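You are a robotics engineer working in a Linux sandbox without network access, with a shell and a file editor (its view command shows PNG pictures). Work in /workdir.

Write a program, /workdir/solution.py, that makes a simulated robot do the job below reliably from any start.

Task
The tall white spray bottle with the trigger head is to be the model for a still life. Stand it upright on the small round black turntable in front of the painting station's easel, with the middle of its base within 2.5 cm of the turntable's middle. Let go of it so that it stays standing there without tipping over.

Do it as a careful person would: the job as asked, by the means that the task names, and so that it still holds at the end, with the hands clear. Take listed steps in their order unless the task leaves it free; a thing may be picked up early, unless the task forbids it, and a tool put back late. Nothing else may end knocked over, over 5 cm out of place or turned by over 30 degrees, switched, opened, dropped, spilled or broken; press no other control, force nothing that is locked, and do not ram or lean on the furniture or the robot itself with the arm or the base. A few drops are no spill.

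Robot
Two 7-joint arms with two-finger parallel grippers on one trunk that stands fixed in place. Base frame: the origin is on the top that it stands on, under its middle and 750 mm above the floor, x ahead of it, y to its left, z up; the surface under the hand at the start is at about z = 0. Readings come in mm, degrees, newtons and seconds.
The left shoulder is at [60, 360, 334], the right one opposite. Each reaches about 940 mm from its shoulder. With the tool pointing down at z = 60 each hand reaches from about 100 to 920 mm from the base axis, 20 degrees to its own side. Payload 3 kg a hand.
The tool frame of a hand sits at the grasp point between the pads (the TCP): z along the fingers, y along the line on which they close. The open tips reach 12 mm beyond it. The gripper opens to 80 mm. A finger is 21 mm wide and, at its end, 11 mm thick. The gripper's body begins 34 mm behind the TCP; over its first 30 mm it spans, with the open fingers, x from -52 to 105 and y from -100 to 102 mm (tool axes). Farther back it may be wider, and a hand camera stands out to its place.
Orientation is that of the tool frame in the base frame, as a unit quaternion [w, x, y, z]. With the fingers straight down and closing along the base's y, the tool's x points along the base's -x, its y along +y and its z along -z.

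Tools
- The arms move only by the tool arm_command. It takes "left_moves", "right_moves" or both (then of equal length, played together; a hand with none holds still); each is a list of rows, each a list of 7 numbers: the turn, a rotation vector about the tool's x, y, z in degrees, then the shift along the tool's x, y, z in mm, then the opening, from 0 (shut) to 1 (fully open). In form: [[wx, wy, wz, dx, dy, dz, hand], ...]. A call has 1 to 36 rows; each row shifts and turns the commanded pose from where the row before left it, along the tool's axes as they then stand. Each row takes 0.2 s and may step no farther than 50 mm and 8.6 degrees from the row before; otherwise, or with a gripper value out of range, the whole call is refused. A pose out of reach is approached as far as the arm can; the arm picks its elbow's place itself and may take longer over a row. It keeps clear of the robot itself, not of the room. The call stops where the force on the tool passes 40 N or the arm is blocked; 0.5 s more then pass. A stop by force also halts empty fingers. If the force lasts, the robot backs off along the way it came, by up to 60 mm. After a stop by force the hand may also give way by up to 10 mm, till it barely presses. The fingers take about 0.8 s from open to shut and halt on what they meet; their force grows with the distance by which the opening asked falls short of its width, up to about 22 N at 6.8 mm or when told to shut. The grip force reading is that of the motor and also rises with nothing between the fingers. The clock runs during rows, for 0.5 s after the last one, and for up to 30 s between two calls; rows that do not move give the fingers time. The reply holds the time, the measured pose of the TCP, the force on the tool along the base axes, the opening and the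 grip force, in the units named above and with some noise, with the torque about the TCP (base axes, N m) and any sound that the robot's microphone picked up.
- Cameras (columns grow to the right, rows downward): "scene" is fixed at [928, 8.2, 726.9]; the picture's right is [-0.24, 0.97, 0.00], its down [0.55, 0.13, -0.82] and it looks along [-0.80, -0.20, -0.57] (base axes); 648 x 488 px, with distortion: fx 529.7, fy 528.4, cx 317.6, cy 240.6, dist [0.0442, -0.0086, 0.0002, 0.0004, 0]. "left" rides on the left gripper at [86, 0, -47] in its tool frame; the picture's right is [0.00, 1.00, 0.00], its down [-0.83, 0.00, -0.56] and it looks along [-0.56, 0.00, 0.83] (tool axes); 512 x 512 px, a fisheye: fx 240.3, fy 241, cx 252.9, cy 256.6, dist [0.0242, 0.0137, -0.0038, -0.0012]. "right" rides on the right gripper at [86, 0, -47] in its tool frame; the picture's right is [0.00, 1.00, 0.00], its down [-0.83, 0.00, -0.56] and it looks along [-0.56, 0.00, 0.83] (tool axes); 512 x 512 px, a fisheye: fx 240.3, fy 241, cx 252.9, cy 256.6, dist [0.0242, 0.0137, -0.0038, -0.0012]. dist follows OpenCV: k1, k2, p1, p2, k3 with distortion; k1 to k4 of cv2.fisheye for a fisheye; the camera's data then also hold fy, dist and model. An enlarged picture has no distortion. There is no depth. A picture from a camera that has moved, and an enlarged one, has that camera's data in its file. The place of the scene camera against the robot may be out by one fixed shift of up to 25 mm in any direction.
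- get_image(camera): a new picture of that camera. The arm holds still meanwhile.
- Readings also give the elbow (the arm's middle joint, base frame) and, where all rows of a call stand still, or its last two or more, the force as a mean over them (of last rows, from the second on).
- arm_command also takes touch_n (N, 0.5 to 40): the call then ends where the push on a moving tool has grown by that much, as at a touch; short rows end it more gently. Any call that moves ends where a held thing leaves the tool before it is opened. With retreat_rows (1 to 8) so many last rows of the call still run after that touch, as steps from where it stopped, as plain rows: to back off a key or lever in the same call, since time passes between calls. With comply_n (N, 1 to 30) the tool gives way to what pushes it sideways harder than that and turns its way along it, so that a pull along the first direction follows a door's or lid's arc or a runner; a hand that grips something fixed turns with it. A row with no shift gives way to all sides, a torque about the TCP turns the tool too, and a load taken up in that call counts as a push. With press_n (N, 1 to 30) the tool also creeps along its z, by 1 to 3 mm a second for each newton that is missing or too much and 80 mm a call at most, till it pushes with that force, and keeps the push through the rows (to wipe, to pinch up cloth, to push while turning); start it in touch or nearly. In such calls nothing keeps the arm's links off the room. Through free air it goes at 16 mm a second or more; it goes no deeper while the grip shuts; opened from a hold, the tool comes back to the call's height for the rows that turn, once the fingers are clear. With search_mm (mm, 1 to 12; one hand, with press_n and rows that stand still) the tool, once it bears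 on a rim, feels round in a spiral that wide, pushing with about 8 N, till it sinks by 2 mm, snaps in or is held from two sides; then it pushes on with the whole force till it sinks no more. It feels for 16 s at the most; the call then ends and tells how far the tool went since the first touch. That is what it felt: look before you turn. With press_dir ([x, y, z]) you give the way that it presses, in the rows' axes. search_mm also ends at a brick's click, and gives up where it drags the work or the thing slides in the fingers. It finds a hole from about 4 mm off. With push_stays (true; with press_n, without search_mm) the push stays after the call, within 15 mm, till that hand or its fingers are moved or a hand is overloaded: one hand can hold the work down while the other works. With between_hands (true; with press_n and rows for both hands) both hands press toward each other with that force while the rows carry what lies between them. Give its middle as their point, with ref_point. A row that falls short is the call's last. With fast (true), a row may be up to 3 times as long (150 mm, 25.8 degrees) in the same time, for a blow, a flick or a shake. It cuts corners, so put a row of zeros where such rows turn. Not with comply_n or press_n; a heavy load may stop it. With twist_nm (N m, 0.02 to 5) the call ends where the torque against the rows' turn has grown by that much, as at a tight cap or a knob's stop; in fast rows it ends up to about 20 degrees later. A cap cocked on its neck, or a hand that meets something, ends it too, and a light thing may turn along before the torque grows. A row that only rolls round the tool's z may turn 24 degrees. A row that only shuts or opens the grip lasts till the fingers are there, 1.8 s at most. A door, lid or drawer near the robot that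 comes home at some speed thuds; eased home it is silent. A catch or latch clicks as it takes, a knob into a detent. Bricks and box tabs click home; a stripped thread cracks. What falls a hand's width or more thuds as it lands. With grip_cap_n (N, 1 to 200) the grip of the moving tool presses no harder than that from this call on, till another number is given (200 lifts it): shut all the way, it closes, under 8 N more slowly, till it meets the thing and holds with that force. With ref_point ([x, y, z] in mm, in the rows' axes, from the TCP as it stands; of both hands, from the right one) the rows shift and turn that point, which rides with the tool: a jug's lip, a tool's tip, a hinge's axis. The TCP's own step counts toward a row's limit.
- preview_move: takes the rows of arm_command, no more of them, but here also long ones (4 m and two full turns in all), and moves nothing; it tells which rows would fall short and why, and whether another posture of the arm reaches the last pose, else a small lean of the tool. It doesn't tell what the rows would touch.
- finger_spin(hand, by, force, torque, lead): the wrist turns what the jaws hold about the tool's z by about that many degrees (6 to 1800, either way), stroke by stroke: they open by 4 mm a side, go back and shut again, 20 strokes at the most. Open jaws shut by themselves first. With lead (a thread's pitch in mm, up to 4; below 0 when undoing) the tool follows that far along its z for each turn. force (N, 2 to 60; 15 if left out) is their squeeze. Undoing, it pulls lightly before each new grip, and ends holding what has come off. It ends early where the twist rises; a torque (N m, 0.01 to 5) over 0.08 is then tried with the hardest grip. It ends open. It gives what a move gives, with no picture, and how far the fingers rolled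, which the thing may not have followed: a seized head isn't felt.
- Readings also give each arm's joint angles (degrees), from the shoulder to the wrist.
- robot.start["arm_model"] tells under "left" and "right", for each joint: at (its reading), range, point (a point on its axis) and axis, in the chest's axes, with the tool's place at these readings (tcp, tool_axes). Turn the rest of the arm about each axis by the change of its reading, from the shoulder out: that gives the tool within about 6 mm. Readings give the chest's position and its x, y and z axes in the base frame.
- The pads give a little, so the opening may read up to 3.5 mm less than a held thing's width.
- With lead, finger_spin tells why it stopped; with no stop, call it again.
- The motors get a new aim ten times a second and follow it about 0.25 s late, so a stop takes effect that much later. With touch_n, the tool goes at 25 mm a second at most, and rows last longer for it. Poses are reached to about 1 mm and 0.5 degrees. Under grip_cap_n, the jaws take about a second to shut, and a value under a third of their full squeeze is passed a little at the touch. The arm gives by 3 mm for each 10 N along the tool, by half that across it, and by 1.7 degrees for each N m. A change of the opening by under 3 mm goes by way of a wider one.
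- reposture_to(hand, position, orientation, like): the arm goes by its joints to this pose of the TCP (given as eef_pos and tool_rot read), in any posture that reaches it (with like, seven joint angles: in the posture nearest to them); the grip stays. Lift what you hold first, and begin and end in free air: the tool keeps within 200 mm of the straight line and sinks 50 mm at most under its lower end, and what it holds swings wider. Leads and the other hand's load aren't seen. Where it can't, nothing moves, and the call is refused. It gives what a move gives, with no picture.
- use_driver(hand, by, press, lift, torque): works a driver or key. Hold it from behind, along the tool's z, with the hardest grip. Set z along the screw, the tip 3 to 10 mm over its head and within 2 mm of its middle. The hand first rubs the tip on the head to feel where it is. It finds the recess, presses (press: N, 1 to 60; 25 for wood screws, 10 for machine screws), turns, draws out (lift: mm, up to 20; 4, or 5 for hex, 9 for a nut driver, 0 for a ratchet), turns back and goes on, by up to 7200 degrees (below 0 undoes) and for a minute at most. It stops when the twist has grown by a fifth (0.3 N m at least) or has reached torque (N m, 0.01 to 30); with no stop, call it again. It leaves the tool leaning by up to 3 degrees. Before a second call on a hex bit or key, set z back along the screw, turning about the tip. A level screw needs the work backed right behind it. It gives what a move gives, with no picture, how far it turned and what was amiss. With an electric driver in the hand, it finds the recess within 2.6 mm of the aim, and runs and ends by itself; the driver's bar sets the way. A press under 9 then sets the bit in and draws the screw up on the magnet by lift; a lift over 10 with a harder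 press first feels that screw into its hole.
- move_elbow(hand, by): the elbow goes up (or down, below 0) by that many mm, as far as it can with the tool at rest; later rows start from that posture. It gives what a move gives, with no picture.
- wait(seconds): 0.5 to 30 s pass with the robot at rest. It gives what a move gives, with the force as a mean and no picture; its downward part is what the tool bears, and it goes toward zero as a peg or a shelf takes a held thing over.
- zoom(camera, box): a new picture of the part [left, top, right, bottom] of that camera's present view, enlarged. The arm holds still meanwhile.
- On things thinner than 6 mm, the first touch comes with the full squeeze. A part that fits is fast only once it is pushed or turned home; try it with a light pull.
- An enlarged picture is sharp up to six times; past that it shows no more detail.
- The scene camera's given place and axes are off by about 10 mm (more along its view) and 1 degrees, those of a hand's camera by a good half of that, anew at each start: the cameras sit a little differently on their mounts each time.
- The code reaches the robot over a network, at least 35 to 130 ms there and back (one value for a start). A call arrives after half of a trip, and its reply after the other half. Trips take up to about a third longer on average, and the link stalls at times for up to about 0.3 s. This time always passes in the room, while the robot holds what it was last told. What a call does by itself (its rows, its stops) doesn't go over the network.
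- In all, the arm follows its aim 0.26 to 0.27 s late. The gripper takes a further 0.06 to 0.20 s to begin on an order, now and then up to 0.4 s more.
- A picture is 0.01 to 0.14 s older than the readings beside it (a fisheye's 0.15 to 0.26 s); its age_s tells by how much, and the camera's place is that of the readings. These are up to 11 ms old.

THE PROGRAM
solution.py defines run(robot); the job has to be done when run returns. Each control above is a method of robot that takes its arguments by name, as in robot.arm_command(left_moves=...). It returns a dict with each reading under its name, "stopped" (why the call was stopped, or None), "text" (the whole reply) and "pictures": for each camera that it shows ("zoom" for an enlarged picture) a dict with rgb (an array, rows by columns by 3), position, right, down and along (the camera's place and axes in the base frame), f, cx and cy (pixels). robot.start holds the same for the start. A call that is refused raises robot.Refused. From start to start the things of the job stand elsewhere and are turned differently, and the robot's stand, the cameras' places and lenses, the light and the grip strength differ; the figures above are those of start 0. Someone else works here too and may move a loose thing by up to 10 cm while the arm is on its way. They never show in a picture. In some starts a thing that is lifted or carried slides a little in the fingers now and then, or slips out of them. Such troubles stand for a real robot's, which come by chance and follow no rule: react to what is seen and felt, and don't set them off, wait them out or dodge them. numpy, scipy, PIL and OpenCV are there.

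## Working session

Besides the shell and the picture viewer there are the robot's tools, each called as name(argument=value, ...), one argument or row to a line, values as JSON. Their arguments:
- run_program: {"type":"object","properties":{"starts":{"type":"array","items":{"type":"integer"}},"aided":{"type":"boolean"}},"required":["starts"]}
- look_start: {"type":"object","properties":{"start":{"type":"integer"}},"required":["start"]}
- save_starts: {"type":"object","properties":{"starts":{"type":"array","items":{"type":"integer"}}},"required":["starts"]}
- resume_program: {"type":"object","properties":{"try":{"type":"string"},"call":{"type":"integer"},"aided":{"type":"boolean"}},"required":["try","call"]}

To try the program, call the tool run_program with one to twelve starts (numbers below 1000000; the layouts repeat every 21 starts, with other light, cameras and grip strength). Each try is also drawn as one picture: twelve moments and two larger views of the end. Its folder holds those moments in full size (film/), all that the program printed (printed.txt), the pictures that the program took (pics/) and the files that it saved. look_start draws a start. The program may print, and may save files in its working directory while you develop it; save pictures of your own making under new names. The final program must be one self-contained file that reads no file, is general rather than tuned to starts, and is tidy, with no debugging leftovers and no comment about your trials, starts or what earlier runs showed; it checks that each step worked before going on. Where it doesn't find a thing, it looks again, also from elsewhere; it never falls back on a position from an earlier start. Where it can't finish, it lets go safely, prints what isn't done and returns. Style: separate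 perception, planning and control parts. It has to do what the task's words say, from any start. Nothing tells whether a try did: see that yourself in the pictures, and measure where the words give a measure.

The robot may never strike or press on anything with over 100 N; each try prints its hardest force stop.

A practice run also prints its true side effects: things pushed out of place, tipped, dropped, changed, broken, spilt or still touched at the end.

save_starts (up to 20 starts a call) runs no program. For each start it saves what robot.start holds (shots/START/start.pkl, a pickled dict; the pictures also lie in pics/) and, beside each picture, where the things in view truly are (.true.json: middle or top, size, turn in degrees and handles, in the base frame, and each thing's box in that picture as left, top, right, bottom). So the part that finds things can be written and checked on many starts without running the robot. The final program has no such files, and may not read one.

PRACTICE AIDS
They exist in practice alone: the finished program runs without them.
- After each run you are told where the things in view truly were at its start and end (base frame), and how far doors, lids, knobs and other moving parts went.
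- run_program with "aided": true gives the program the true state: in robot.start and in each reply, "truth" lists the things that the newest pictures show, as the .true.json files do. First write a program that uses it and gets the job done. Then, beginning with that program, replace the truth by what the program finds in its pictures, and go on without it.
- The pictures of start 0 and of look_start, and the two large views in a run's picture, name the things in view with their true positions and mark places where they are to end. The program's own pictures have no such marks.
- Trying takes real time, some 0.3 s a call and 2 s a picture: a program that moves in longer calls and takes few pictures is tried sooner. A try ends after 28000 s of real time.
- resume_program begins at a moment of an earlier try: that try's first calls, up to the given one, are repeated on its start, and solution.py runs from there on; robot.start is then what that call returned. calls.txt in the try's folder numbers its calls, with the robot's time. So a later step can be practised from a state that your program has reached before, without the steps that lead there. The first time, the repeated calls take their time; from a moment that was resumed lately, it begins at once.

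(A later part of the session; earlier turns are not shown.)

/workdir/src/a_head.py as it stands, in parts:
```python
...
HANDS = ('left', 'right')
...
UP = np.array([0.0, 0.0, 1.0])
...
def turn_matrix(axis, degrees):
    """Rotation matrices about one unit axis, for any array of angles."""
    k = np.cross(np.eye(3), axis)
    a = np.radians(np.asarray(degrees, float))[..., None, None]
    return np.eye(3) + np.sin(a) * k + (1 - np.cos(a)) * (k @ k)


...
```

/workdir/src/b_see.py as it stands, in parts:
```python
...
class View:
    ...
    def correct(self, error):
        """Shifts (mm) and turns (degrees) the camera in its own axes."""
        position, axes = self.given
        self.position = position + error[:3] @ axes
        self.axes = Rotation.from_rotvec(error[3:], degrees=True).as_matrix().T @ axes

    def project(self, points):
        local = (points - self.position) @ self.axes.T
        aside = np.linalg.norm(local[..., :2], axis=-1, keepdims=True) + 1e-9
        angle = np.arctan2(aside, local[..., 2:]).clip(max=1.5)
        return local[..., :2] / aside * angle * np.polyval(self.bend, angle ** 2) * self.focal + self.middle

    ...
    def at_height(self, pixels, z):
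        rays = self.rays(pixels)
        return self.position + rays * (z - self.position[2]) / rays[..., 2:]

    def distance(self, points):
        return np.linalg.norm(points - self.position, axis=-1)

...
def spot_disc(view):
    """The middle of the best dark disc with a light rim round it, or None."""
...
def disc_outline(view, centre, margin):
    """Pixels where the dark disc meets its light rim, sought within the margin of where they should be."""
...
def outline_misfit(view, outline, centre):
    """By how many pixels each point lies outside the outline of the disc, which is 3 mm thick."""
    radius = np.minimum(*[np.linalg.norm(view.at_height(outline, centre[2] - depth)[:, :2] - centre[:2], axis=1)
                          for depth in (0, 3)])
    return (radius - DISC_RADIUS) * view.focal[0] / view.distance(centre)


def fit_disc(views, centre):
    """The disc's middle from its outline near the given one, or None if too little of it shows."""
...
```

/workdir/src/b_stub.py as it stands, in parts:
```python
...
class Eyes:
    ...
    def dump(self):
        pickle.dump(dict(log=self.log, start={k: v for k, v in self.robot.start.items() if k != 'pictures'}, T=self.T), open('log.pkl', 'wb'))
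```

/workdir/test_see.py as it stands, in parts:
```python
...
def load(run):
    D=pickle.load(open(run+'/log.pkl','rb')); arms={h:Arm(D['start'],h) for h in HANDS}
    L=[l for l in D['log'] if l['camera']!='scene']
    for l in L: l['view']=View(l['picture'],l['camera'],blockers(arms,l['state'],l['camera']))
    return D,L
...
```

run_program(
  starts=[1,3,16,2,4,19],
  aided=true,
)

```text
start 1: the program ran to its end; ended at 131 s after 99 calls; force stops 0; side effects: none; picture: runs/013_start1/film.png
truly, at the start (base frame, mm): spray bottle middle [13.0, -149.0, 135.0], turned -90.0 degrees; turntable top [436.0, -82.0, 65.0], turned -90.0 degrees; canvas panel middle [627.0, -129.0, 220.0], turned -105.0 degrees; black selector knob middle [694.0, -239.0, 320.0], turned to 160.0 degrees (shut 0.0, open 280.0); painting station middle [544.0, -158.0, 182.0], turned -105.0 degrees; white jog knob middle [655.0, -225.0, 118.0], turned to -0.0 degrees (shut -90.0, open 90.0); black turntable middle [436.0, -82.0, 63.0], turned to -0.0 degrees (shut 0.0, open 360.0); rinse glass middle [385.0, -274.0, 29.0], turned -105.0 degrees; paint brush middle [577.0, -377.0, 3.0], turned 18.0 degrees
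truly, at the end (base frame, mm): spray bottle middle [439.0, -92.0, 200.0], turned 179.0 degrees; turntable top [436.0, -82.0, 65.0], turned -82.0 degrees; spray bottle trigger middle [475.0, -93.0, 290.0], turned to -0.0 degrees (shut 0.0, open 20.0)
truly, parts that move: black selector knob turns from 0 (shut) to 280 (open) degrees: 160 at the start, 160 to 160 on the way, 160 at the end; white jog knob turns from -90 (shut) to 90 (open) degrees: -0 at the start, -0 to -0 on the way, -0 at the end; black turntable turns from 0 (shut) to 360 (open) degrees: -0 at the start, -1 to 7.9 on the way, 7.6 at the end; spray bottle trigger turns from 0 (shut) to 20 (open) degrees: -0 at the start, -0 to -0 on the way, -0 at the end
right Grip(part='neck', turn=90, tilt=-84, point=array([ -0.,   4., 195.]), cost=6) 43.01536225249811

start 3: the program ran to its end; ended at 123 s after 93 calls; force stops 0; side effects: none; picture: runs/013_start3/film.png
truly, at the start (base frame, mm): spray bottle middle [35.0, 143.0, 135.0], turned -90.0 degrees; turntable top [436.0, 218.0, 65.0], turned -90.0 degrees; canvas panel middle [627.0, 171.0, 220.0], turned -105.0 degrees; painting station middle [544.0, 142.0, 182.0], turned -105.0 degrees; black turntable middle [436.0, 218.0, 63.0], turned to -0.0 degrees (shut 0.0, open 360.0); rinse glass middle [385.0, 26.0, 29.0], turned -105.0 degrees; paint brush middle [577.0, -77.0, 3.0], turned 18.0 degrees; spray bottle trigger middle [35.0, 180.0, 225.0], turned to -0.0 degrees (shut 0.0, open 20.0)
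truly, at the end (base frame, mm): spray bottle middle [433.0, 216.0, 200.0], turned 24.0 degrees; turntable top [436.0, 218.0, 65.0], turned -90.0 degrees; spray bottle trigger middle [399.0, 202.0, 290.0], turned to -0.0 degrees (shut 0.0, open 20.0)
truly, parts that move: black turntable turns from 0 (shut) to 360 (open) degrees: -0 at the start, -0.2 to -0 on the way, -0.2 at the end; spray bottle trigger turns from 0 (shut) to 20 (open) degrees: -0 at the start, -0 to -0 on the way, -0 at the end
no look right (-120, -20, 280, -60, 0)
left Grip(part='neck', turn=-120, tilt=90, point=array([  2.        ,   3.46410162, 195.        ]), cost=2.142857142857143) 21.05179919974626

start 16: the program ran to its end; ended at 123 s after 95 calls; force stops 0; side effects: none; picture: runs/013_start16/film.png
truly, at the start (base frame, mm): spray bottle middle [110.0, -88.0, 135.0], turned -90.0 degrees; turntable top [436.0, 118.0, 65.0], turned -90.0 degrees; black selector knob middle [694.0, -39.0, 320.0], turned to 160.0 degrees (shut 0.0, open 280.0); canvas panel middle [627.0, 71.0, 220.0], turned -105.0 degrees; white jog knob middle [655.0, -25.0, 118.0], turned to -0.0 degrees (shut -90.0, open 90.0); red start button middle [682.0, -40.0, 111.0], slid to -0.0 (shut 0.0, open 3.0); paint brush middle [577.0, -177.0, 3.0], turned 18.0 degrees; rinse glass middle [385.0, -74.0, 29.0], turned -105.0 degrees; painting station middle [544.0, 42.0, 182.0], turned -105.0 degrees; black turntable middle [436.0, 118.0, 63.0], turned to -0.0 degrees (shut 0.0, open 360.0); spray bottle trigger middle [110.0, -52.0, 225.0], turned to -0.0 degrees (shut 0.0, open 20.0)
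truly, at the end (base frame, mm): spray bottle middle [439.0, 118.0, 200.0], turned 177.0 degrees; turntable top [436.0, 118.0, 65.0], turned -90.0 degrees; spray bottle trigger middle [476.0, 117.0, 290.0], turned to -0.0 degrees (shut 0.0, open 20.0)
truly, parts that move: black selector knob turns from 0 (shut) to 280 (open) degrees: 160 at the start, 160 to 160 on the way, 160 at the end; white jog knob turns from -90 (shut) to 90 (open) degrees: -0 at the start, -0 to -0 on the way, -0 at the end; red start button slides from 0 (shut) to 3 (open) mm: -0 at the start, -0 to -0 on the way, -0 at the end; black turntable turns from 0 (shut) to 360 (open) degrees: -0 at the start, -0 to -0 on the way, -0 at the end; spray bottle trigger turns from 0 (shut) to 20 (open) degrees: -0 at the start, -0 to -0 on the way, -0 at the end
right Grip(part='neck', turn=-105, tilt=90, point=array([  1.03527618,   3.86370331, 195.        ]), cost=0.0) 18.31258707101817

start 2: the program ran to its end; ended at 130 s after 97 calls; force stops 0; side effects: none; picture: runs/013_start2/film.png
truly, at the start (base frame, mm): spray bottle middle [186.0, -259.0, 135.0], turned -90.0 degrees; turntable top [436.0, 168.0, 65.0], turned -90.0 degrees; black selector knob middle [694.0, 11.0, 320.0], turned to 160.0 degrees (shut 0.0, open 280.0); canvas panel middle [627.0, 121.0, 220.0], turned -105.0 degrees; spray bottle trigger middle [186.0, -223.0, 225.0], turned to -0.0 degrees (shut 0.0, open 20.0); painting station middle [544.0, 92.0, 182.0], turned -105.0 degrees; white jog knob middle [655.0, 25.0, 118.0], turned to -0.0 degrees (shut -90.0, open 90.0); motor power switch middle [657.0, 26.0, 97.0], slid to 5.0 (shut 0.0, open 5.0); red start button middle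 [682.0, 10.0, 111.0], slid to -0.0 (shut 0.0, open 3.0); black turntable middle [436.0, 168.0, 63.0], turned to -0.0 degrees (shut 0.0, open 360.0); paint brush middle [577.0, -127.0, 3.0], turned 18.0 degrees; rinse glass middle [385.0, -24.0, 29.0], turned -105.0 degrees
truly, at the end (base frame, mm): spray bottle middle [438.0, 168.0, 200.0], turned -170.0 degrees; turntable top [436.0, 168.0, 65.0], turned -84.0 degrees; spray bottle trigger middle [474.0, 174.0, 290.0], turned to -0.0 degrees (shut 0.0, open 20.0)
truly, parts that move: black selector knob turns from 0 (shut) to 280 (open) degrees: 160 at the start, 160 to 160 on the way, 160 at the end; spray bottle trigger turns from 0 (shut) to 20 (open) degrees: -0 at the start, -0 to -0 on the way, -0 at the end; white jog knob turns from -90 (shut) to 90 (open) degrees: -0 at the start, -0 to -0 on the way, -0 at the end; motor power switch slides from 0 (shut) to 5 (open) mm: 5 at the start, 5 to 5 on the way, 5 at the end; red start button slides from 0 (shut) to 3 (open) mm: -0 at the start, -0 to -0 on the way, -0 at the end; black turntable turns from 0 (shut) to 360 (open) degrees: -0 at the start, -0 to 6.3 on the way, 6.3 at the end
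right Grip(part='neck', turn=-105, tilt=90, point=array([  1.03527618,   3.86370331, 195.        ]), cost=0.0) 27.489242543563773

start 4: the program ran to its end; ended at 214 s after 154 calls; force stops 0; side effects: none; picture: runs/013_start4/film.png
truly, at the start (base frame, mm): spray bottle middle [-14.0, -183.0, 135.0], turned -90.0 degrees; turntable top [436.0, 168.0, 65.0], turned -90.0 degrees; canvas panel middle [627.0, 121.0, 220.0], turned -105.0 degrees; painting station middle [544.0, 92.0, 182.0], turned -105.0 degrees; black turntable middle [436.0, 168.0, 63.0], turned to -0.0 degrees (shut 0.0, open 360.0); rinse glass middle [385.0, -24.0, 29.0], turned -105.0 degrees; paint brush middle [577.0, -127.0, 3.0], turned 18.0 degrees
truly, at the end (base frame, mm): spray bottle middle [437.0, 169.0, 200.0], turned -167.0 degrees; turntable top [436.0, 168.0, 65.0], turned -86.0 degrees; spray bottle trigger middle [473.0, 178.0, 290.0], turned to -0.0 degrees (shut 0.0, open 20.0)
truly, parts that move: black turntable turns from 0 (shut) to 360 (open) degrees: -0 at the start, -0 to 4.3 on the way, 4.3 at the end; spray bottle trigger turns from 0 (shut) to 20 (open) degrees: -0 at the start, -0 to -0 on the way, -0 at the end
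right Grip(part='head', turn=180, tilt=-14, point=array([  2.,   0., 256.]), cost=2.8) 31.213032375616685
right Grip(part='neck', turn=-105, tilt=90, point=array([  1.03527618,   3.86370331, 195.        ]), cost=0.0) 19.352608163372462

start 19: the program ran to its end; ended at 128 s after 98 calls; force stops 0; side effects: none; picture: runs/013_start19/film.png
truly, at the start (base frame, mm): spray bottle middle [247.0, -320.0, 135.0], turned -90.0 degrees; turntable top [436.0, 118.0, 65.0], turned -90.0 degrees; black selector knob middle [694.0, -39.0, 320.0], turned to 160.0 degrees (shut 0.0, open 280.0); canvas panel middle [627.0, 71.0, 220.0], turned -105.0 degrees; spray bottle trigger middle [247.0, -283.0, 225.0], turned to -0.0 degrees (shut 0.0, open 20.0); white jog knob middle [655.0, -25.0, 118.0], turned to -0.0 degrees (shut -90.0, open 90.0); painting station middle [544.0, 42.0, 182.0], turned -105.0 degrees; red start button middle [682.0, -40.0, 111.0], slid to -0.0 (shut 0.0, open 3.0); black turntable middle [436.0, 118.0, 63.0], turned to -0.0 degrees (shut 0.0, open 360.0); rinse glass middle [385.0, -74.0, 29.0], turned -105.0 degrees; mixing cup middle [600.0, -600.0, 26.0], turned -90.0 degrees; paint brush middle [577.0, -177.0, 3.0], turned 18.0 degrees; flat brush middle [320.0, -585.0, 4.0], turned -2.0 degrees
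truly, at the end (base frame, mm): spray bottle middle [439.0, 119.0, 200.0], turned -170.0 degrees; turntable top [436.0, 118.0, 65.0], turned -90.0 degrees; spray bottle trigger middle [475.0, 125.0, 290.0], turned to -0.0 degrees (shut 0.0, open 20.0)
truly, parts that move: black selector knob turns from 0 (shut) to 280 (open) degrees: 160 at the start, 160 to 160 on the way, 160 at the end; spray bottle trigger turns from 0 (shut) to 20 (open) degrees: -0 at the start, -0 to -0 on the way, -0 at the end; white jog knob turns from -90 (shut) to 90 (open) degrees: -0 at the start, -0 to -0 on the way, -0 at the end; red start button slides from 0 (shut) to 3 (open) mm: -0 at the start, -0 to -0 on the way, -0 at the end; black turntable turns from 0 (shut) to 360 (open) degrees: -0 at the start, -0 to 0.4 on the way, 0.4 at the end
right Grip(part='neck', turn=-105, tilt=90, point=array([  1.03527618,   3.86370331, 195.        ]), cost=0.0) 19.69587882137145
```

```bash
cd /workdir && cat runs/013_start1/moves.txt | tail -42 | cut -c1-220
```

```text
24.1 l [374. 111. 317.  30.  10.] err [0.4 0.4 0.5] [-0.4, 0.6, 0.0] 80.2 [13.0, -23.6, 20.3, 143.0, 18.7, 65.5, 52.9] 
25.1 l [374. 111. 315.  30.  10.] err [-0.1 -0.7  1.2] [0.6, 0.7, 0.0] 80.2 [13.1, -23.5, 20.4, 143.1, 18.7, 65.3, 52.9] 
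26.9 l [374. 111. 316.  30.  10.] err [-0.1 -0.6  0.3] [0.3, -0.5, 0.5] 80.2 [13.1, -23.5, 20.4, 143.1, 18.7, 65.3, 52.9] 
29.8 l [342.  31. 334. -23.   5.] err [ 0.3 -1.1  0.1] [0.2, 0.2, -0.2] 80.2 [23.4, -18.8, 23.8, 135.9, 10.0, 66.1, 18.7] 
32.6 l [315. -70. 350. -75.   0.] err [0.3 1.2 0.5] [-0.4, -0.5, 0.4] 80.2 [31.8, -10.2, 26.1, 126.2, 5.1, 62.9, -19.8] 
33.6 l [315. -70. 345. -75.   0.] err [-0.4  0.8 -0.6] [0.9, -0.3, 0.3] 80.2 [31.9, -9.9, 26.3, 126.8, 5.0, 62.0, -19.6] 
35.4 l [315. -70. 348. -75.  -0.] err [-0.2  0.8 -0.8] [-0.5, 0.4, 0.0] 80.2 [31.9, -10.1, 26.2, 126.5, 5.1, 62.5, -19.7] 
37.8 l [297. 131. 447. -71.  -5.] err [ 1.5 -1.2 -2.9] [0.7, 0.5, -0.4] 80.2 [30.3, -45.3, 8.9, 142.6, 9.3, 78.6, -35.3] 
40.2 l [270. 330. 541. -65. -10.] err [ 0.1 -0.7 -0.2] [0.1, 1.0, 0.7] 80.2 [23.5, -64.1, -10.0, 136.6, -1.8, 100.1, -46.7] 
41.3 l [270. 330. 540. -65. -10.] err [-0.1 -0.5 -0.2] [0.1, 0.4, 0.4] 80.2 [23.4, -64.2, -10.0, 136.9, -1.8, 100.0, -46.7] 
44.9 r [ 275. -273.  430.    2.   -0.] err [1.  1.6 1. ] [-0.4, 0.2, 0.1] 80.0 [-10.4, -66.9, 19.2, 151.1, 17.6, 94.1, -3.1] 
48.0 r [ 286. -218.  317.  -60.   10.] err [ 1.1 -1.   0. ] [-0.7, 0.1, 0.4] 80.0 [-23.6, -69.7, 39.6, 161.3, 44.3, 91.4, 48.0] 
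49.1 r [ 286. -218.  315.  -60.   10.] err [ 1.6 -0.4  0.6] [-0.4, 0.0, 0.5] 80.0 [-23.5, -69.6, 39.9, 161.5, 44.6, 91.1, 48.0] 
50.9 r [ 286. -218.  316.  -60.   10.] err [ 1.5 -0.4  0.7] [-0.1, -0.5, 0.1] 80.0 [-23.5, -69.6, 39.8, 161.3, 44.5, 91.2, 48.0] 
53.7 r [ 286. -134.  337.   -8.    7.] err [1.3 0.1 0. ] [0.2, 0.7, 0.0] 80.0 [-13.7, -57.0, 45.0, 149.9, 39.0, 87.2, 15.5] 
56.6 r [325. -32. 352.  45.   0.] err [ 0.4 -0.4  1.3] [0.3, -1.4, -0.8] 80.0 [-10.0, -39.7, 52.4, 137.2, 32.0, 72.7, -20.8] 
57.6 r [325. -32. 345.  45.   0.] err [ 0.8 -0.8  0.7] [0.2, -0.1, -0.3] 80.0 [-10.0, -39.3, 53.0, 138.1, 32.3, 71.4, -20.8] 
59.3 r [325. -32. 345.  45.  -0.] err [ 0.8 -0.8  0.6] [-0.2, 0.4, -0.2] 80.0 [-10.0, -39.3, 53.0, 138.1, 32.3, 71.4, -20.8] 
61.5 r [ 297. -181.  443.   55.   -5.] err [ 0.6 -1.5  0.3] [-0.3, 0.7, -0.8] 80.0 [-1.3, -58.4, 23.9, 145.8, 23.5, 86.5, -43.1] 
63.8 r [ 270. -330.  540.   65.  -10.] err [ 0.6 -0.4  0.4] [-0.3, -0.1, -0.3] 80.0 [-1.3, -62.0, -0.3, 136.5, 9.3, 101.4, -64.2] 
73.5 r [ 257. -262.  499.   91.  -26.] err [ 0.9 -0.2  1.1] [0.5, 1.0, -0.5] 54.0 [10.5, -66.3, -4.7, 147.0, 21.7, 95.0, -79.2] 
76.0 r [ 244. -194.  458.  116.  -43.] err [1.5 0.7 1.2] [1.0, -0.3, -0.1] 54.0 [24.8, -59.6, -10.7, 153.0, 33.1, 91.6, -97.0] 
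78.3 r [ 196. -180.  396.  137.  -56.] err [1.  1.1 0.9] [-0.8, 0.1, -0.2] 54.0 [33.6, -54.3, -18.7, 160.9, 36.1, 96.4, -115.7] 
80.6 r [ 149. -166.  333.  159.  -70.] err [ 0.  -0.1  0.4] [0.2, 0.8, 0.0] 54.0 [46.2, -38.2, -25.0, 163.6, 36.4, 100.8, -135.4] 
82.9 r [ 101. -152.  270.  180.  -84.] err [0.9 1.9 0.1] [-0.2, -0.6, 0.3] 54.0 [61.6, -10.4, -25.0, 158.5, 37.8, 106.5, -157.8] 
84.9 r [  94. -152.  187.  180.  -84.] err [-1.2 -0.1 -1.5] [0.2, -0.2, 0.2] 54.0 [62.9, 6.6, -22.4, 157.8, 41.2, 97.9, -171.4] 
87.7 r [  52. -152.  187.  180.  -84.] err [-0.7  0.3  0.7] [-0.1, -1.0, 0.2] 54.0 [65.0, 2.4, -19.2, 163.4, 45.8, 94.7, -170.2] 
90.2 r [  11. -152.  187.  180.  -84.] err [ 1.1 -1.2  0.3] [-0.1, -0.3, 0.1] 54.0 [67.7, -0.9, -15.6, 168.2, 51.7, 91.8, -169.9] 
93.1 r [   9. -152.  195.  180.  -84.] err [ 0.4 -0.1  0.8] [0.5, -0.5, -1.9] 33.8 [67.6, -3.4, -15.4, 168.9, 51.7, 92.3, -168.1] 
97.8 r [   9. -152.  295.  180.  -84.] err [0.1 0.6 1.5] [0.1, -1.1, -7.1] 29.3 [65.2, -29.3, -17.7, 171.7, 48.8, 102.2, -147.1] 
100.9 r [ 152. -128.  310.  166.  -84.] err [-1.3  1.8  2.4] [-0.1, 0.0, -8.1] 29.3 [57.0, -15.4, -28.4, 155.5, 43.9, 107.5, -148.6] 
103.9 r [ 295. -103.  326.  153.  -84.] err [1.  0.8 0.1] [0.1, 0.5, -8.1] 29.3 [51.4, 1.5, -33.8, 136.0, 50.6, 114.1, -148.7] 
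108.0 r [310. -36. 326. 109. -84.] err [ 0.5  0.6 -0.5] [-0.2, 0.2, -8.3] 29.2 [53.3, -20.0, -27.9, 158.5, 86.0, 73.7, -140.1] 
111.4 r [437. -78. 295.  78. -84.] err [ 0.3 -0.1  0.6] [-0.1, -0.2, -7.9] 29.2 [50.7, -13.2, -31.4, 156.0, 111.1, 61.5, -150.3] 
114.2 r [437. -78. 250.  78. -84.] err [ 1.   0.9 12.6] [-0.6, 0.4, -6.3] 29.2 [50.5, -6.4, -32.1, 155.8, 113.5, 67.0, -154.4] stopped in row 11 (right hand): the force on the tool changed by as much as was asked; the co
115.3 r [438. -77. 218.  78. -84.] err [-0.4 -0.8 44.9] [0.7, 0.8, -6.0] 29.2 [50.3, -6.5, -32.1, 155.9, 113.5, 67.2, -154.6] stopped in row 3 (right hand): the force on the tool changed by as much as was asked; the comm
118.0 r [437. -80. 254.  78. -84.] err [-0.1 -0.6  0.6] [0.5, -0.3, 0.1] 34.3 [50.0, -5.1, -32.4, 156.1, 113.6, 68.5, -155.5] 
122.1 r [ 419. -161.  254.   78.  -84.] err [-0.8 -0.4 -0.3] [-0.2, 0.0, -0.2] 54.2 [41.1, -11.8, -38.2, 162.2, 98.5, 71.1, -154.6] 
124.3 r [ 419. -161.  279.   78.  -84.] err [ 0.7 -1.  -0.4] [0.0, -0.7, 0.4] 54.2 [40.0, -17.4, -36.7, 162.5, 96.6, 67.4, -150.5] 
127.0 r [ 367. -306.  463.   77.  -45.] err [-1.3 -1.   0.8] [0.0, -0.5, 0.9] 54.2 [8.5, -54.3, -17.2, 151.5, 31.0, 75.0, -86.3] 
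129.4 r [ 269. -333.  556.   65.  -10.] err [ 0.5 -0.7  0.2] [-0.6, -1.4, 0.0] 54.2 [-1.6, -60.7, -0.5, 133.4, 9.0, 103.2, -64.6] 
130.8 r [ 270. -330.  540.   65.  -10.] err [ 1.6 -0.3  0.1] [0.6, -0.2, 0.3] 54.2 [-1.5, -61.8, -0.1, 136.4, 9.3, 101.3, -64.6] 
```

View /workdir/runs/013_start1/film.png

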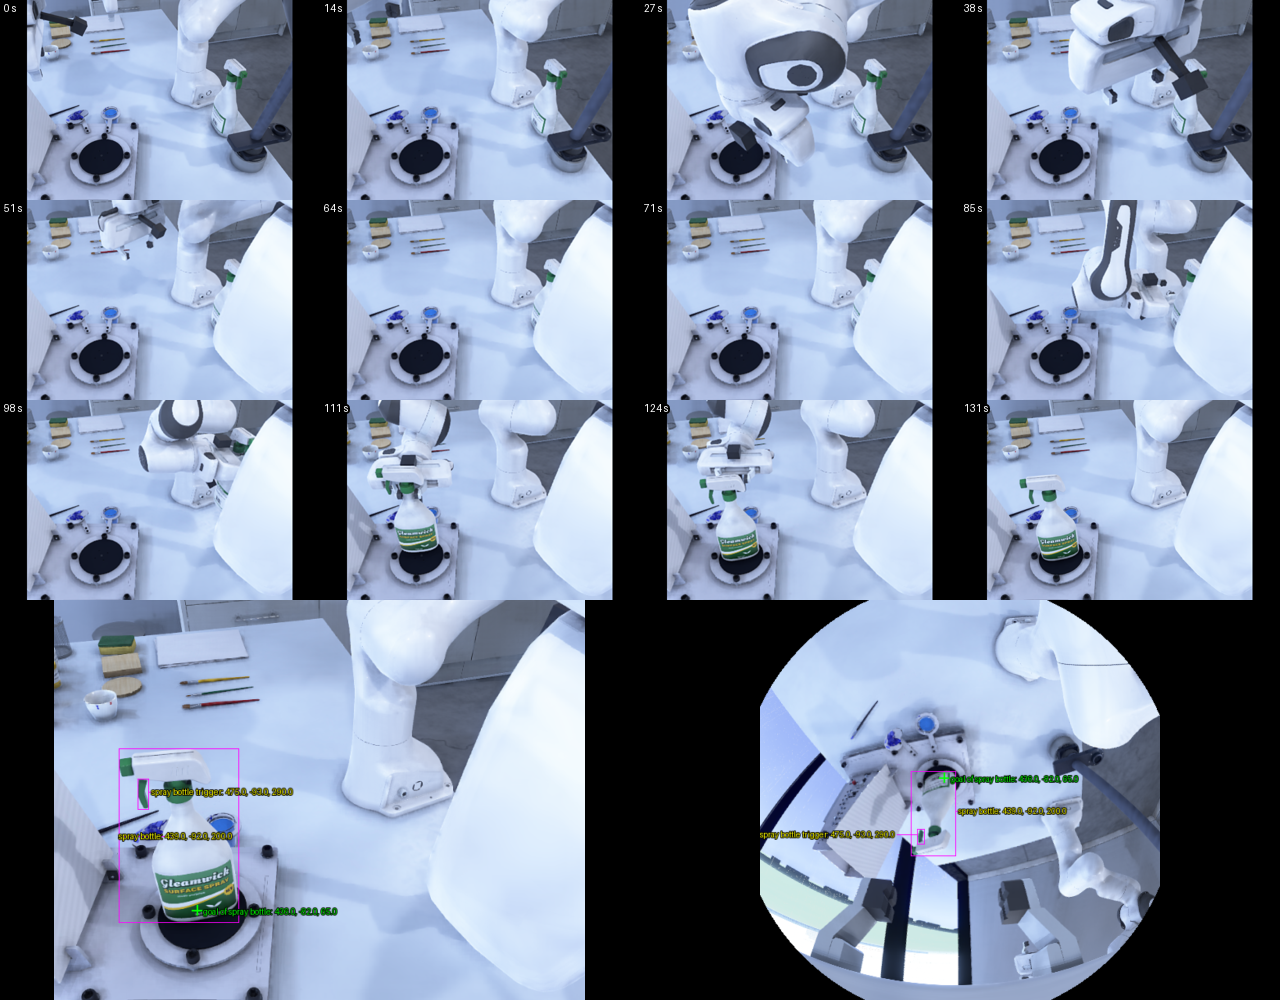

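```bash
cd /workdir && (OMP_NUM_THREADS=1 python test_see.py runs/013_start1 runs/013_start2 runs/013_start3 > tmp/o1.txt 2>&1 &  OMP_NUM_THREADS=1 python test_see.py runs/013_start4 runs/013_start16 runs/013_start19 > tmp/o2.txt 2>&1; wait; cat tmp/o1.txt tmp/o2.txt | cut -c1-260)
```

```text
runs/013_start1 6 [array([-12.,  14.]), array([12., 10.]), array([-4., -2.]), array([-8.,  6.]), array([-4., -2.]), array([ 8., -6.])] -15.0
  centre [ 2.3  0.5 -1.1] heading -1.0 {'left': array([ 1.4,  2.8, -0. , -0.6,  0.4, -0. ]), 'right': array([ 7.3, -0.9,  6.8,  0.9,  0. ,  0.2])} 4.6
  find [-0.4  1.6  0.  -1.2] 0.95 rival 0.88 true [np.float32(0.96), np.float32(0.92)] 3.0
  find [ 446.9 -489.6    0.  -165.2] 0.89 rival 0.89 true [np.float32(0.96), np.float32(0.78)] 3.1
   check [-0.5  1.4  0.  -1.1] [np.float32(0.96), np.float32(0.81)] 0.3
   check [-1.3  1.4  0.  -1.1] [np.float32(0.95), np.float32(0.95)] 0.2
   check [-2.4  0.7  0.  -2.6] [np.float32(0.95), np.float32(0.95)] 0.3
   check [-2.8  0.7  0.  -2.7] [np.float32(0.94), np.float32(0.96)] 0.3
   check [-4.9  1.2  0.  -5.6] [np.float32(0.93), np.float32(0.96)] 0.3
   check [ 5.5 -0.3  0.   3.3] [np.float32(0.93), np.float32(0.95)] 0.6
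   check [ 6.8 -0.7  0.   3. ] [np.float32(0.91), np.float32(0.96)] 0.3
   near [ 7.1 -0.9  0.   1.5] [np.float32(0.96)] 0.3
   check [ 6.7 -0.8  0.   4.4] [np.float32(0.92), np.float32(0.88)] 0.6
   check [ 1.7 -0.8  0.   0.6] [np.float32(0.94), -1] 0.5
   after [-2.7 -2.7  0.  -5.1] [np.float32(0.72), np.float32(0.84)] 0.8
  find [ 2.9  1.5 -1.1  0.2] 0.92 rival 0.87 true [np.float32(0.89), np.float32(0.9)] 4.1
   check [2.6 0.8 0.  0.6] [np.float32(0.93), np.float32(0.92)] 0.2
runs/013_start2 6 [array([-8.,  0.]), array([-4., 16.]), array([4., 0.]), array([-4.,  0.]), array([8., 8.]), array([8., 4.])] -15.0
  centre [ 1.7  1.1 -0.7] heading 0.0 {'left': array([-2. , -0.6, -7.7, -0.4,  0.8, -0.3]), 'right': array([ 1.8,  1.3,  9.3,  0.7, -0.5,  0.4])} 3.9
  find [ 1.8 -2.4  0.  -0.7] 0.96 rival 0.79 true [np.float32(0.94), -1] 2.3
  find [ 0.7 -5.6  0.  -2.2] 0.95 rival 0.75 true [np.float32(0.93), -1] 2.4
   check [ 1.2 -4.7  0.  -1.8] [np.float32(0.95), -1] 0.1
   check [0.7 2.8 0.  0.7] [np.float32(0.91), np.float32(0.9)] 0.2
   check [1.3 2.6 0.  0.9] [np.float32(0.94), np.float32(0.92)] 0.2
   check [3.2 1.5 0.  1. ] [np.float32(0.96), np.float32(0.93)] 0.2
   check [ 3.6 -0.2  0.  -0.1] [np.float32(0.96), np.float32(0.92)] 0.5
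   check [4.3 0.6 0.  1.2] [np.float32(0.93), np.float32(0.91)] 0.9
   near [4.5 0.5 0.  1.1] [np.float32(0.91)] 0.6
   check [4.5 0.9 0.  1.4] [np.float32(0.93), np.float32(0.95)] 1.5
   check [4.7 1.7 0.  1.8] [np.float32(0.93), np.float32(0.94)] 2.3
   after [ 1.5 -4.1  0.   2.6] [np.float32(0.85), np.float32(0.89)] 0.8
  find [ 3.1 -0.  -0.7  0.1] 0.92 rival 0.72 true [np.float32(0.9), np.float32(0.88)] 4.0
   check [ 2.9  0.3  0.  -0.3] [np.float32(0.93), np.float32(0.88)] 0.3
runs/013_start3 5 [array([-4., -2.]), array([0., 2.]), array([0., 2.]), array([-4., -2.]), array([ 4., -2.])] -16.0
  centre [ 2.6  0.3 -1.8] heading 0.0 {'left': array([ 5.1, -1.8, -9.8, -0.5,  0.1, -0.6]), 'right': array([-0.1,  3.5, -0.5,  0.3, -0.1, -0.4])} 3.8
  find [ 1.4 -2.4  0.   1.3] 0.88 rival 0.69 true [np.float32(0.87), np.float32(0.85)] 3.3
  find [ 1.6 -2.4  0.   1.2] 0.88 rival 0.68 true [np.float32(0.87), np.float32(0.83)] 2.9
   check [ 1.8 -2.4  0.   1.4] [np.float32(0.9), np.float32(0.85)] 0.2
   check [ 1.9 -2.8  0.   1.4] [np.float32(0.97), np.float32(0.83)] 0.2
   check [ 2.  -1.5  0.   1. ] [np.float32(0.97), np.float32(0.86)] 0.2
   check [ 1.6 -0.9  0.   0.2] [np.float32(0.96), np.float32(0.87)] 0.4
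   check [2.9 1.1 0.  4.3] [np.float32(0.93), np.float32(0.83)] 0.5
   check [3.2 1.1 0.  4.3] [np.float32(0.93), np.float32(0.83)] 0.5
   near [2.6 1.1 0.  3.4] [np.float32(0.93)] 0.5
   check [2.8 0.8 0.  3.1] [np.float32(0.91), np.float32(0.85)] 1.1
   check [1.7 0.9 0.  1.1] [np.float32(0.97), np.float32(0.87)] 2.5
   after [-2.5  1.   0.   2.9] [np.float32(0.91), np.float32(0.87)] 0.5
  find [ 2.5  0.5 -1.8  1. ] 0.93 rival 0.84 true [np.float32(0.89), np.float32(0.92)] 3.5
   check [1.6 1.5 0.  2. ] [np.float32(0.93), np.float32(0.93)] 0.2
runs/013_start4 6 [array([-8., -4.]), array([  4., -16.]), array([4., 4.]), array([-8., -4.]), array([-8., -4.]), array([ 0., -8.])] -15.0
  centre [ 2.6  0.4 -0.5] heading 0.0 {'left': array([  5.3,  -4.2, -13.7,  -0.7,   0.4,  -0. ]), 'right': array([ 7. ,  5.8, -4.6,  0. , -0.1, -0.3])} 5.1
  find [-0.7 -0.2  0.  -2.5] 0.94 rival 0.76 true [np.float32(0.91), np.float32(0.95)] 3.5
  find [-0.5  0.5  0.  -2.3] 0.93 rival 0.66 true [np.float32(0.9), np.float32(0.94)] 3.4
   check [-0.5  0.6  0.  -1.8] [np.float32(0.9), np.float32(0.95)] 0.2
   check [-0.6  0.3  0.  -2.2] [np.float32(0.92), np.float32(0.96)] 0.2
   check [-0.3 -0.1  0.  -2.7] [np.float32(0.93), np.float32(0.95)] 0.2
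   check [-0.7 -0.5  0.  -2.9] [np.float32(0.93), np.float32(0.95)] 0.2
   check [-0.7 -0.   0.  -2.3] [np.float32(0.92), np.float32(0.95)] 0.2
   check [-1.  -0.7  0.  -1.8] [np.float32(0.92), np.float32(0.94)] 0.2
   check [-0.7 -0.8  0.   0.5] [np.float32(0.9), np.float32(0.93)] 0.2
   check [-1.5 -1.7  0.  -2.6] [np.float32(0.94), np.float32(0.93)] 0.2
   check [-2.9 -3.   0.  -4.2] [np.float32(0.94), np.float32(0.97)] 0.3
   near [-3.  -2.8  0.  -4.3] [np.float32(0.97)] 0.3
   check [-0.2 -4.6  0.  -1.5] [np.float32(0.96), np.float32(0.98)] 0.5
   check [-0.9 -7.3  0.  -1.7] [np.float32(0.96), np.float32(0.97)] 0.5
   after [-1.8 -2.5  0.  -0.4] [np.float32(0.92), np.float32(0.96)] 0.3
  find [0.6 0.1 0.  0.5] 0.91 rival 0.66 true [np.float32(0.91), np.float32(0.91)] 3.3
   check [0.5 0.3 0.  0.4] [np.float32(0.91), np.float32(0.91)] 0.3
   check [0.9 3.1 0.  1.3] [np.float32(0.87), np.float32(0.9)] 0.2
   check [2.7 3.5 0.  2. ] [np.float32(0.88), np.float32(0.91)] 0.3
   check [4.  1.8 0.  1.6] [np.float32(0.9), np.float32(0.92)] 0.3
   check [ 4.2 -0.6  0.   0.7] [np.float32(0.9), np.float32(0.95)] 0.6
   check [ 3.8 -0.4  0.  -0.9] [np.float32(0.89), np.float32(0.95)] 0.8
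   near [ 3.9 -0.5  0.  -0.9] [np.float32(0.95)] 0.7
   check [ 5.7 -0.5  0.   2.8] [np.float32(0.9), np.float32(0.95)] 1.3
   check [5.7 0.1 0.  2.6] [np.float32(0.92), np.float32(0.94)] 3.4
   after [ 3.  -1.4  0.  -0. ] [np.float32(0.88), np.float32(0.91)] 0.8
  find [ 4.7  1.1 -0.5 -1.3] 0.89 rival 0.7 true [np.float32(0.83), np.float32(0.79)] 4.3
   check [ 4.7  1.4  0.  -1.2] [np.float32(0.94), np.float32(0.84)] 0.2
runs/013_start16 6 [array([-8.,  2.]), array([ -8., -18.]), array([-4.,  2.]), array([-8.,  2.]), array([-8., 10.]), array([ -8., -10.])] -15.0
  centre [3.5 0.5 0.3] heading 0.0 {'left': array([  0.1,  10.6, -10.1,   0.4,   0.9,  -0.6]), 'right': array([ 1.5, 10.4,  4.7, -0.2, -0.3,  0.2])} 4.6
  find [ 0.8  0.   0.  -2. ] 0.88 rival 0.75 true [np.float32(0.85), np.float32(0.88)] 3.1
  find [-0.5 -8.4  0.  -2.5] 0.97 rival 0.75 true [-1, np.float32(0.87)] 1.6
   check [-0.3 -7.9  0.  -2.6] [np.float32(0.97), -1] 0.1
   check [-0.2 -8.2  0.  -2. ] [np.float32(0.97), -1] 0.1
   check [-1.9 -3.6  0.  -1.3] [np.float32(0.91), np.float32(0.96)] 0.2
   check [ 2.9 -0.7  0.   1.4] [np.float32(0.9), np.float32(0.98)] 0.3
   check [ 5.3  0.4  0.  -0.1] [np.float32(0.86), np.float32(0.98)] 0.5
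   check [ 7.4 -0.9  0.   1.8] [np.float32(0.85), np.float32(0.92)] 0.7
   check [ 7.3 -0.9  0.   1.3] [np.float32(0.85), np.float32(0.92)] 0.9
   near [ 8.1 -1.   0.   2.1] [np.float32(0.92)] 0.7
   check [ 8.1 -0.9  0.   2.3] [np.float32(0.84), np.float32(0.91)] 1.9
   check [8.3 0.1 0.  2.6] [np.float32(0.85), np.float32(0.95)] 3.8
   after [ 0.1 -4.2  0.   0.5] [np.float32(0.71), np.float32(0.89)] 0.8
  find [4.4 0.5 0.3 1.3] 0.91 rival 0.75 true [np.float32(0.8), np.float32(0.88)] 4.4
   check [4.5 0.4 0.  1.3] [np.float32(0.91), np.float32(0.9)] 0.2
runs/013_start19 6 [array([4., 2.]), array([0., 2.]), array([-4., 10.]), array([ 0., -2.]), array([-4.,  2.]), array([-4., -2.])] -15.0
  centre [2.8 0.4 1.4] heading 0.0 {'left': array([  0. ,   5.6, -13. ,   0.3,  -0. ,  -0.6]), 'right': array([-0.5, 11.7, -3.9,  0.9, -0.2, -0.3])} 4.2
  find None 0.54 rival 0.54 true [np.float32(0.41), -1] 2.9
  find None 0.73 rival 0.73 true [np.float32(0.42), -1] 2.7
   check [ 5.2 38.   0.   1.9] [np.float32(0.6), -1] 0.1
   check [ 4.7 37.2  0.   1.9] [np.float32(0.6), -1] 0.2
   check [4.9 4.9 0.  1.9] [np.float32(0.51), np.float32(0.9)] 0.3
   check [5.4 2.7 0.  0.4] [np.float32(0.49), np.float32(0.93)] 0.4
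   check [6.9 0.6 0.  1.6] [np.float32(0.47), np.float32(0.91)] 0.5
   check [6.1 1.  0.  0.8] [np.float32(0.48), np.float32(0.91)] 0.6
   near [6.2 0.8 0.  0.3] [np.float32(0.92)] 0.7
   check [7.3 0.8 0.  1.6] [np.float32(0.48), np.float32(0.89)] 1.2
   check [7.4 1.3 0.  2. ] [np.float32(0.42), np.float32(0.94)] 3.1
   after [ 2.1 -4.4  0.   2.4] [np.float32(0.83), np.float32(0.9)] 0.7
  find [3.9 0.  1.4 1. ] 0.91 rival 0.8 true [np.float32(0.82), np.float32(0.86)] 3.7
   check [ 4.3 -0.5  0.   1.4] [np.float32(0.93), np.float32(0.88)] 0.2
```

```bash
cd /workdir && cat > tmp/t1.py <<'E'
exec(open('test_see.py').read().split("if __name__")[0])
D,L=load('runs/013_start16')
for k in ('turntable','black turntable','spray bottle'): print(D['T'][k])
c=np.array(D['T']['turntable']['top'])
ims=[]
for l in L[:6]:
    v=l['view']; p=v.project(c); r=70
    x,y=int(p[0]),int(p[1])
    im=np.pad(l['picture']['rgb'],((r,r),(r,r),(0,0)))[y:y+2*r,x:x+2*r]
    ims.append(cv2.resize(im,(560,560),interpolation=cv2.INTER_CUBIC))
    print(l['camera'],v.position-c,p)
cv2.imwrite('tmp/disc.png',np.vstack([np.hstack(ims[:3]),np.hstack(ims[3:])])[...,::-1])
E
python tmp/t1.py
```

```text
{'name': 'turntable', 'top': [436.0, 118.0, 65.0], 'size': [88.0, 88.0], 'yaw': -90.0}
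{'name': 'black turntable', 'centre': [436.0, 118.0, 63.0], 'moves': 'turns', 'axis': [0.0, 0.0, 1.0], 'pivot': [436.0, 118.0, 60.0], 'now': -0.0, 'shut_open': [0.0, 360.0]}
{'name': 'spray bottle', 'centre': [439.0, 118.0, 200.0], 'size': [111.0, 58.0, 270.0], 'yaw': 177.0, 'tilt': 0, 'foot_top_z': [65.0, 335.0]}
left [-205.5  295.8  507.4] [276.6 218.4]
right [-205.  -532.2  507.3] [265.8 273.2]
left [-129.6  153.4  311.6] [114.7 189.2]
left [-143.2   94.4  327.2] [328.4 203.9]
right [-187.4  -68.8  312.2] [391.3 188.8]
right [-171.9   -9.8  328.2] [176.6 203.6]
```

View /workdir/tmp/disc.png

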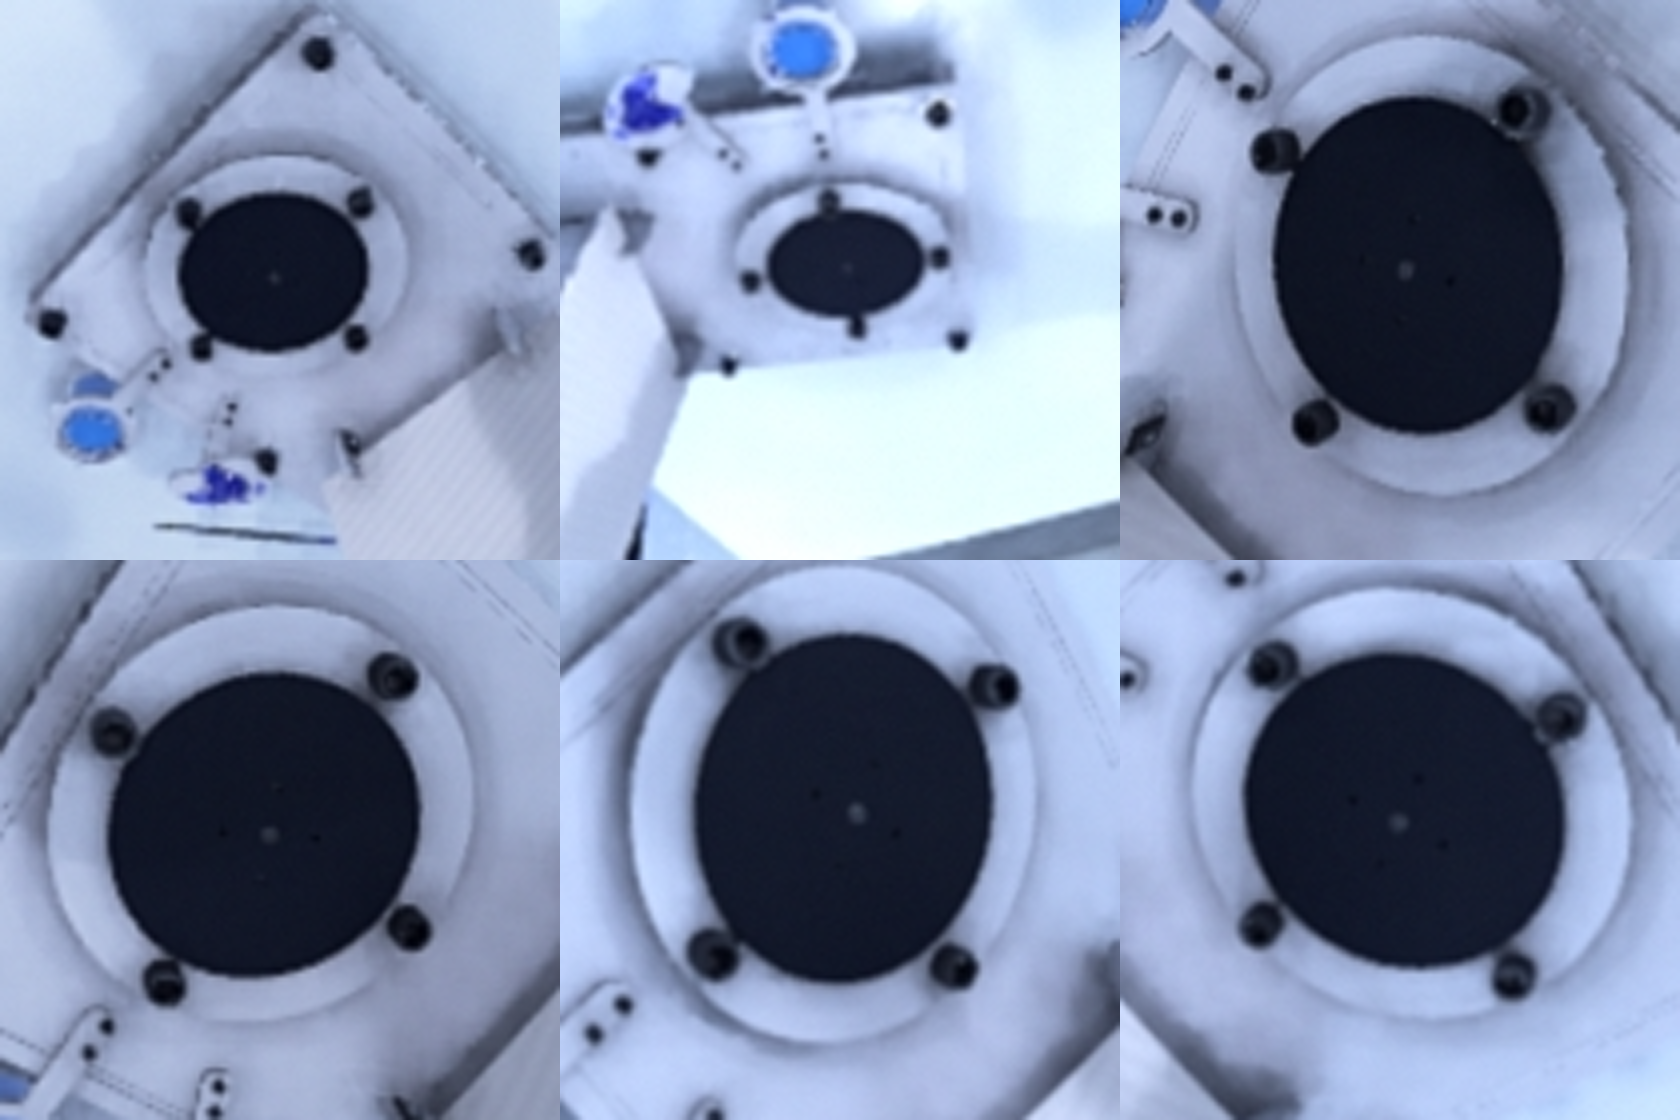

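```bash
cd /workdir && cat > tmp/t2.py <<'E'
exec(open('test_see.py').read().split("if __name__")[0])
from scipy.sparse import lil_matrix
runs=sorted(glob.glob('runs/012_*')+glob.glob('runs/013_*'))
data=[]
for run in runs:
    if not glob.glob(run+'/log.pkl'): continue
    D,L=load(run); c=np.array(D['T']['turntable']['top']); hd=D['T']['canvas panel']['yaw']+90
    n=[l['tag'] for l in L].index('check')-2
    O=[]
    for l in L[:n]:
        v=l['view']; s=spot_disc(v)
        if s is None: continue
        s=fit_disc([v],s)
        if s is None: continue
        o=disc_outline(v,s,7); m=outline_misfit(v,o,s); o=o[np.abs(m-np.median(m))<0.7]
        O.append((v,o))
    data.append((run,c,hd,O))
pickle.dump(None,open('tmp/x','wb'))
sp=np.array([5,5,8,.6,.6,.6,1.0])
def res(x,free):
    g=np.array([0,0,0,65,3.]); g[free]=x[:len(free)]; x=x[len(free):]
    out=[]
    for i,(run,c,hd,O) in enumerate(data):
        e=x[14*i:14*i+14].reshape(2,7); out.append((0.15*e/sp).ravel())
        cc=c+turn_matrix(UP,hd)@g[:3]
        for v,o in O:
            ee=e[HANDS.index(v.hand)]; v.correct(ee[:6])
            r=np.minimum(*[np.linalg.norm(v.at_height(o,cc[2]-d)[:,:2]-cc[:2],axis=1) for d in (0,g[4])])
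            out.append((r-g[3])*v.focal[0]/v.distance(cc)-ee[6])
    return np.concatenate(out)
for free in ([],[3,4],[0,1],[0,1,2,3,4]):
    x0=np.r_[np.array([0,0,0,65,3.])[free],np.zeros(14*len(data))]
    f=least_squares(res,x0,args=(free,),max_nfev=6)
    E=f.x[len(free):].reshape(-1,7)
    np.set_printoptions(precision=2)
    print(free,f.x[:len(free)],'cost',f.cost,'rms',f.fun.std(),'mean err',E.mean(0),'sd',E.std(0))
print(E)
E
OMP_NUM_THREADS=1 python tmp/t2.py
```

```text
[] [] cost 1690.1493921080794 rms 0.7550688150868019 mean err [ 0.02  0.14  0.79 -0.06  0.09  0.16 -1.08] sd [0.98 2.01 5.51 0.54 0.37 0.35 0.25]
[3, 4] [63.67  3.31] cost 130.4137064116019 rms 0.209742235003907 mean err [-0.24 -0.05  1.46 -0.08  0.16  0.13 -0.41] sd [3.69 4.45 8.71 0.46 0.29 0.36 0.13]
[0, 1] [0.42 2.1 ] cost 1440.6935185025218 rms 0.6971240559126339 mean err [ 0.63  0.22  0.31 -0.09  0.26 -0.24 -1.04] sd [1.02 2.11 5.38 0.51 0.41 0.33 0.28]
[0, 1, 2, 3, 4] [-0.32  1.32  1.49 63.49  3.3 ] cost 79.86366283103719 rms 0.1641338927733814 mean err [ 1.27 -0.24  0.14 -0.18  0.13 -0.17 -0.35] sd [3.53 4.5  8.32 0.43 0.32 0.31 0.11]
[[  2.7    2.54   3.94  -0.5   -0.04  -0.54  -0.32]
 [ -1.    -3.1   12.26   0.26   0.67  -0.51  -0.61]
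 [  6.76  -8.05  -5.09   0.01  -0.2   -0.03  -0.43]
 [ -1.38  -4.86   3.86  -0.57   0.17  -0.22  -0.4 ]
 [ -0.42  -0.66  -9.28  -0.58   0.63  -0.46  -0.24]
 [  2.61  -5.42  19.16   0.16  -0.07   0.06  -0.5 ]
 [ -5.76  -2.96   8.48  -0.48   0.13   0.47  -0.51]
 [ -4.37   8.37  -7.56  -0.37  -0.28   0.15  -0.15]
 [  1.55   0.39   0.77  -0.79   0.25   0.09  -0.36]
 [  6.93  -3.87   7.16   0.5    0.26  -0.02  -0.31]
 [  0.03   7.13  -6.37   0.24   0.69  -0.34  -0.38]
 [  0.8    4.93   7.55  -0.61  -0.03   0.05  -0.33]
 [  0.15   2.47  -9.     0.24  -0.2   -0.5   -0.34]
 [ -0.72   6.79  -0.66   0.5    0.06  -0.42  -0.36]
 [ -2.15  -1.5   -7.2   -0.43   0.67  -0.11  -0.31]
 [  1.47  -0.77   9.47   0.44  -0.4    0.32  -0.33]
 [  5.12  -2.77  -8.72  -0.49  -0.05  -0.49  -0.35]
 [  0.41   0.39  -0.95  -0.1    0.06  -0.61  -0.21]
 [  5.35  -5.95 -11.63  -0.74   0.25   0.11  -0.19]
 [  7.25   2.13  -3.42  -0.35   0.1   -0.49  -0.25]]
```

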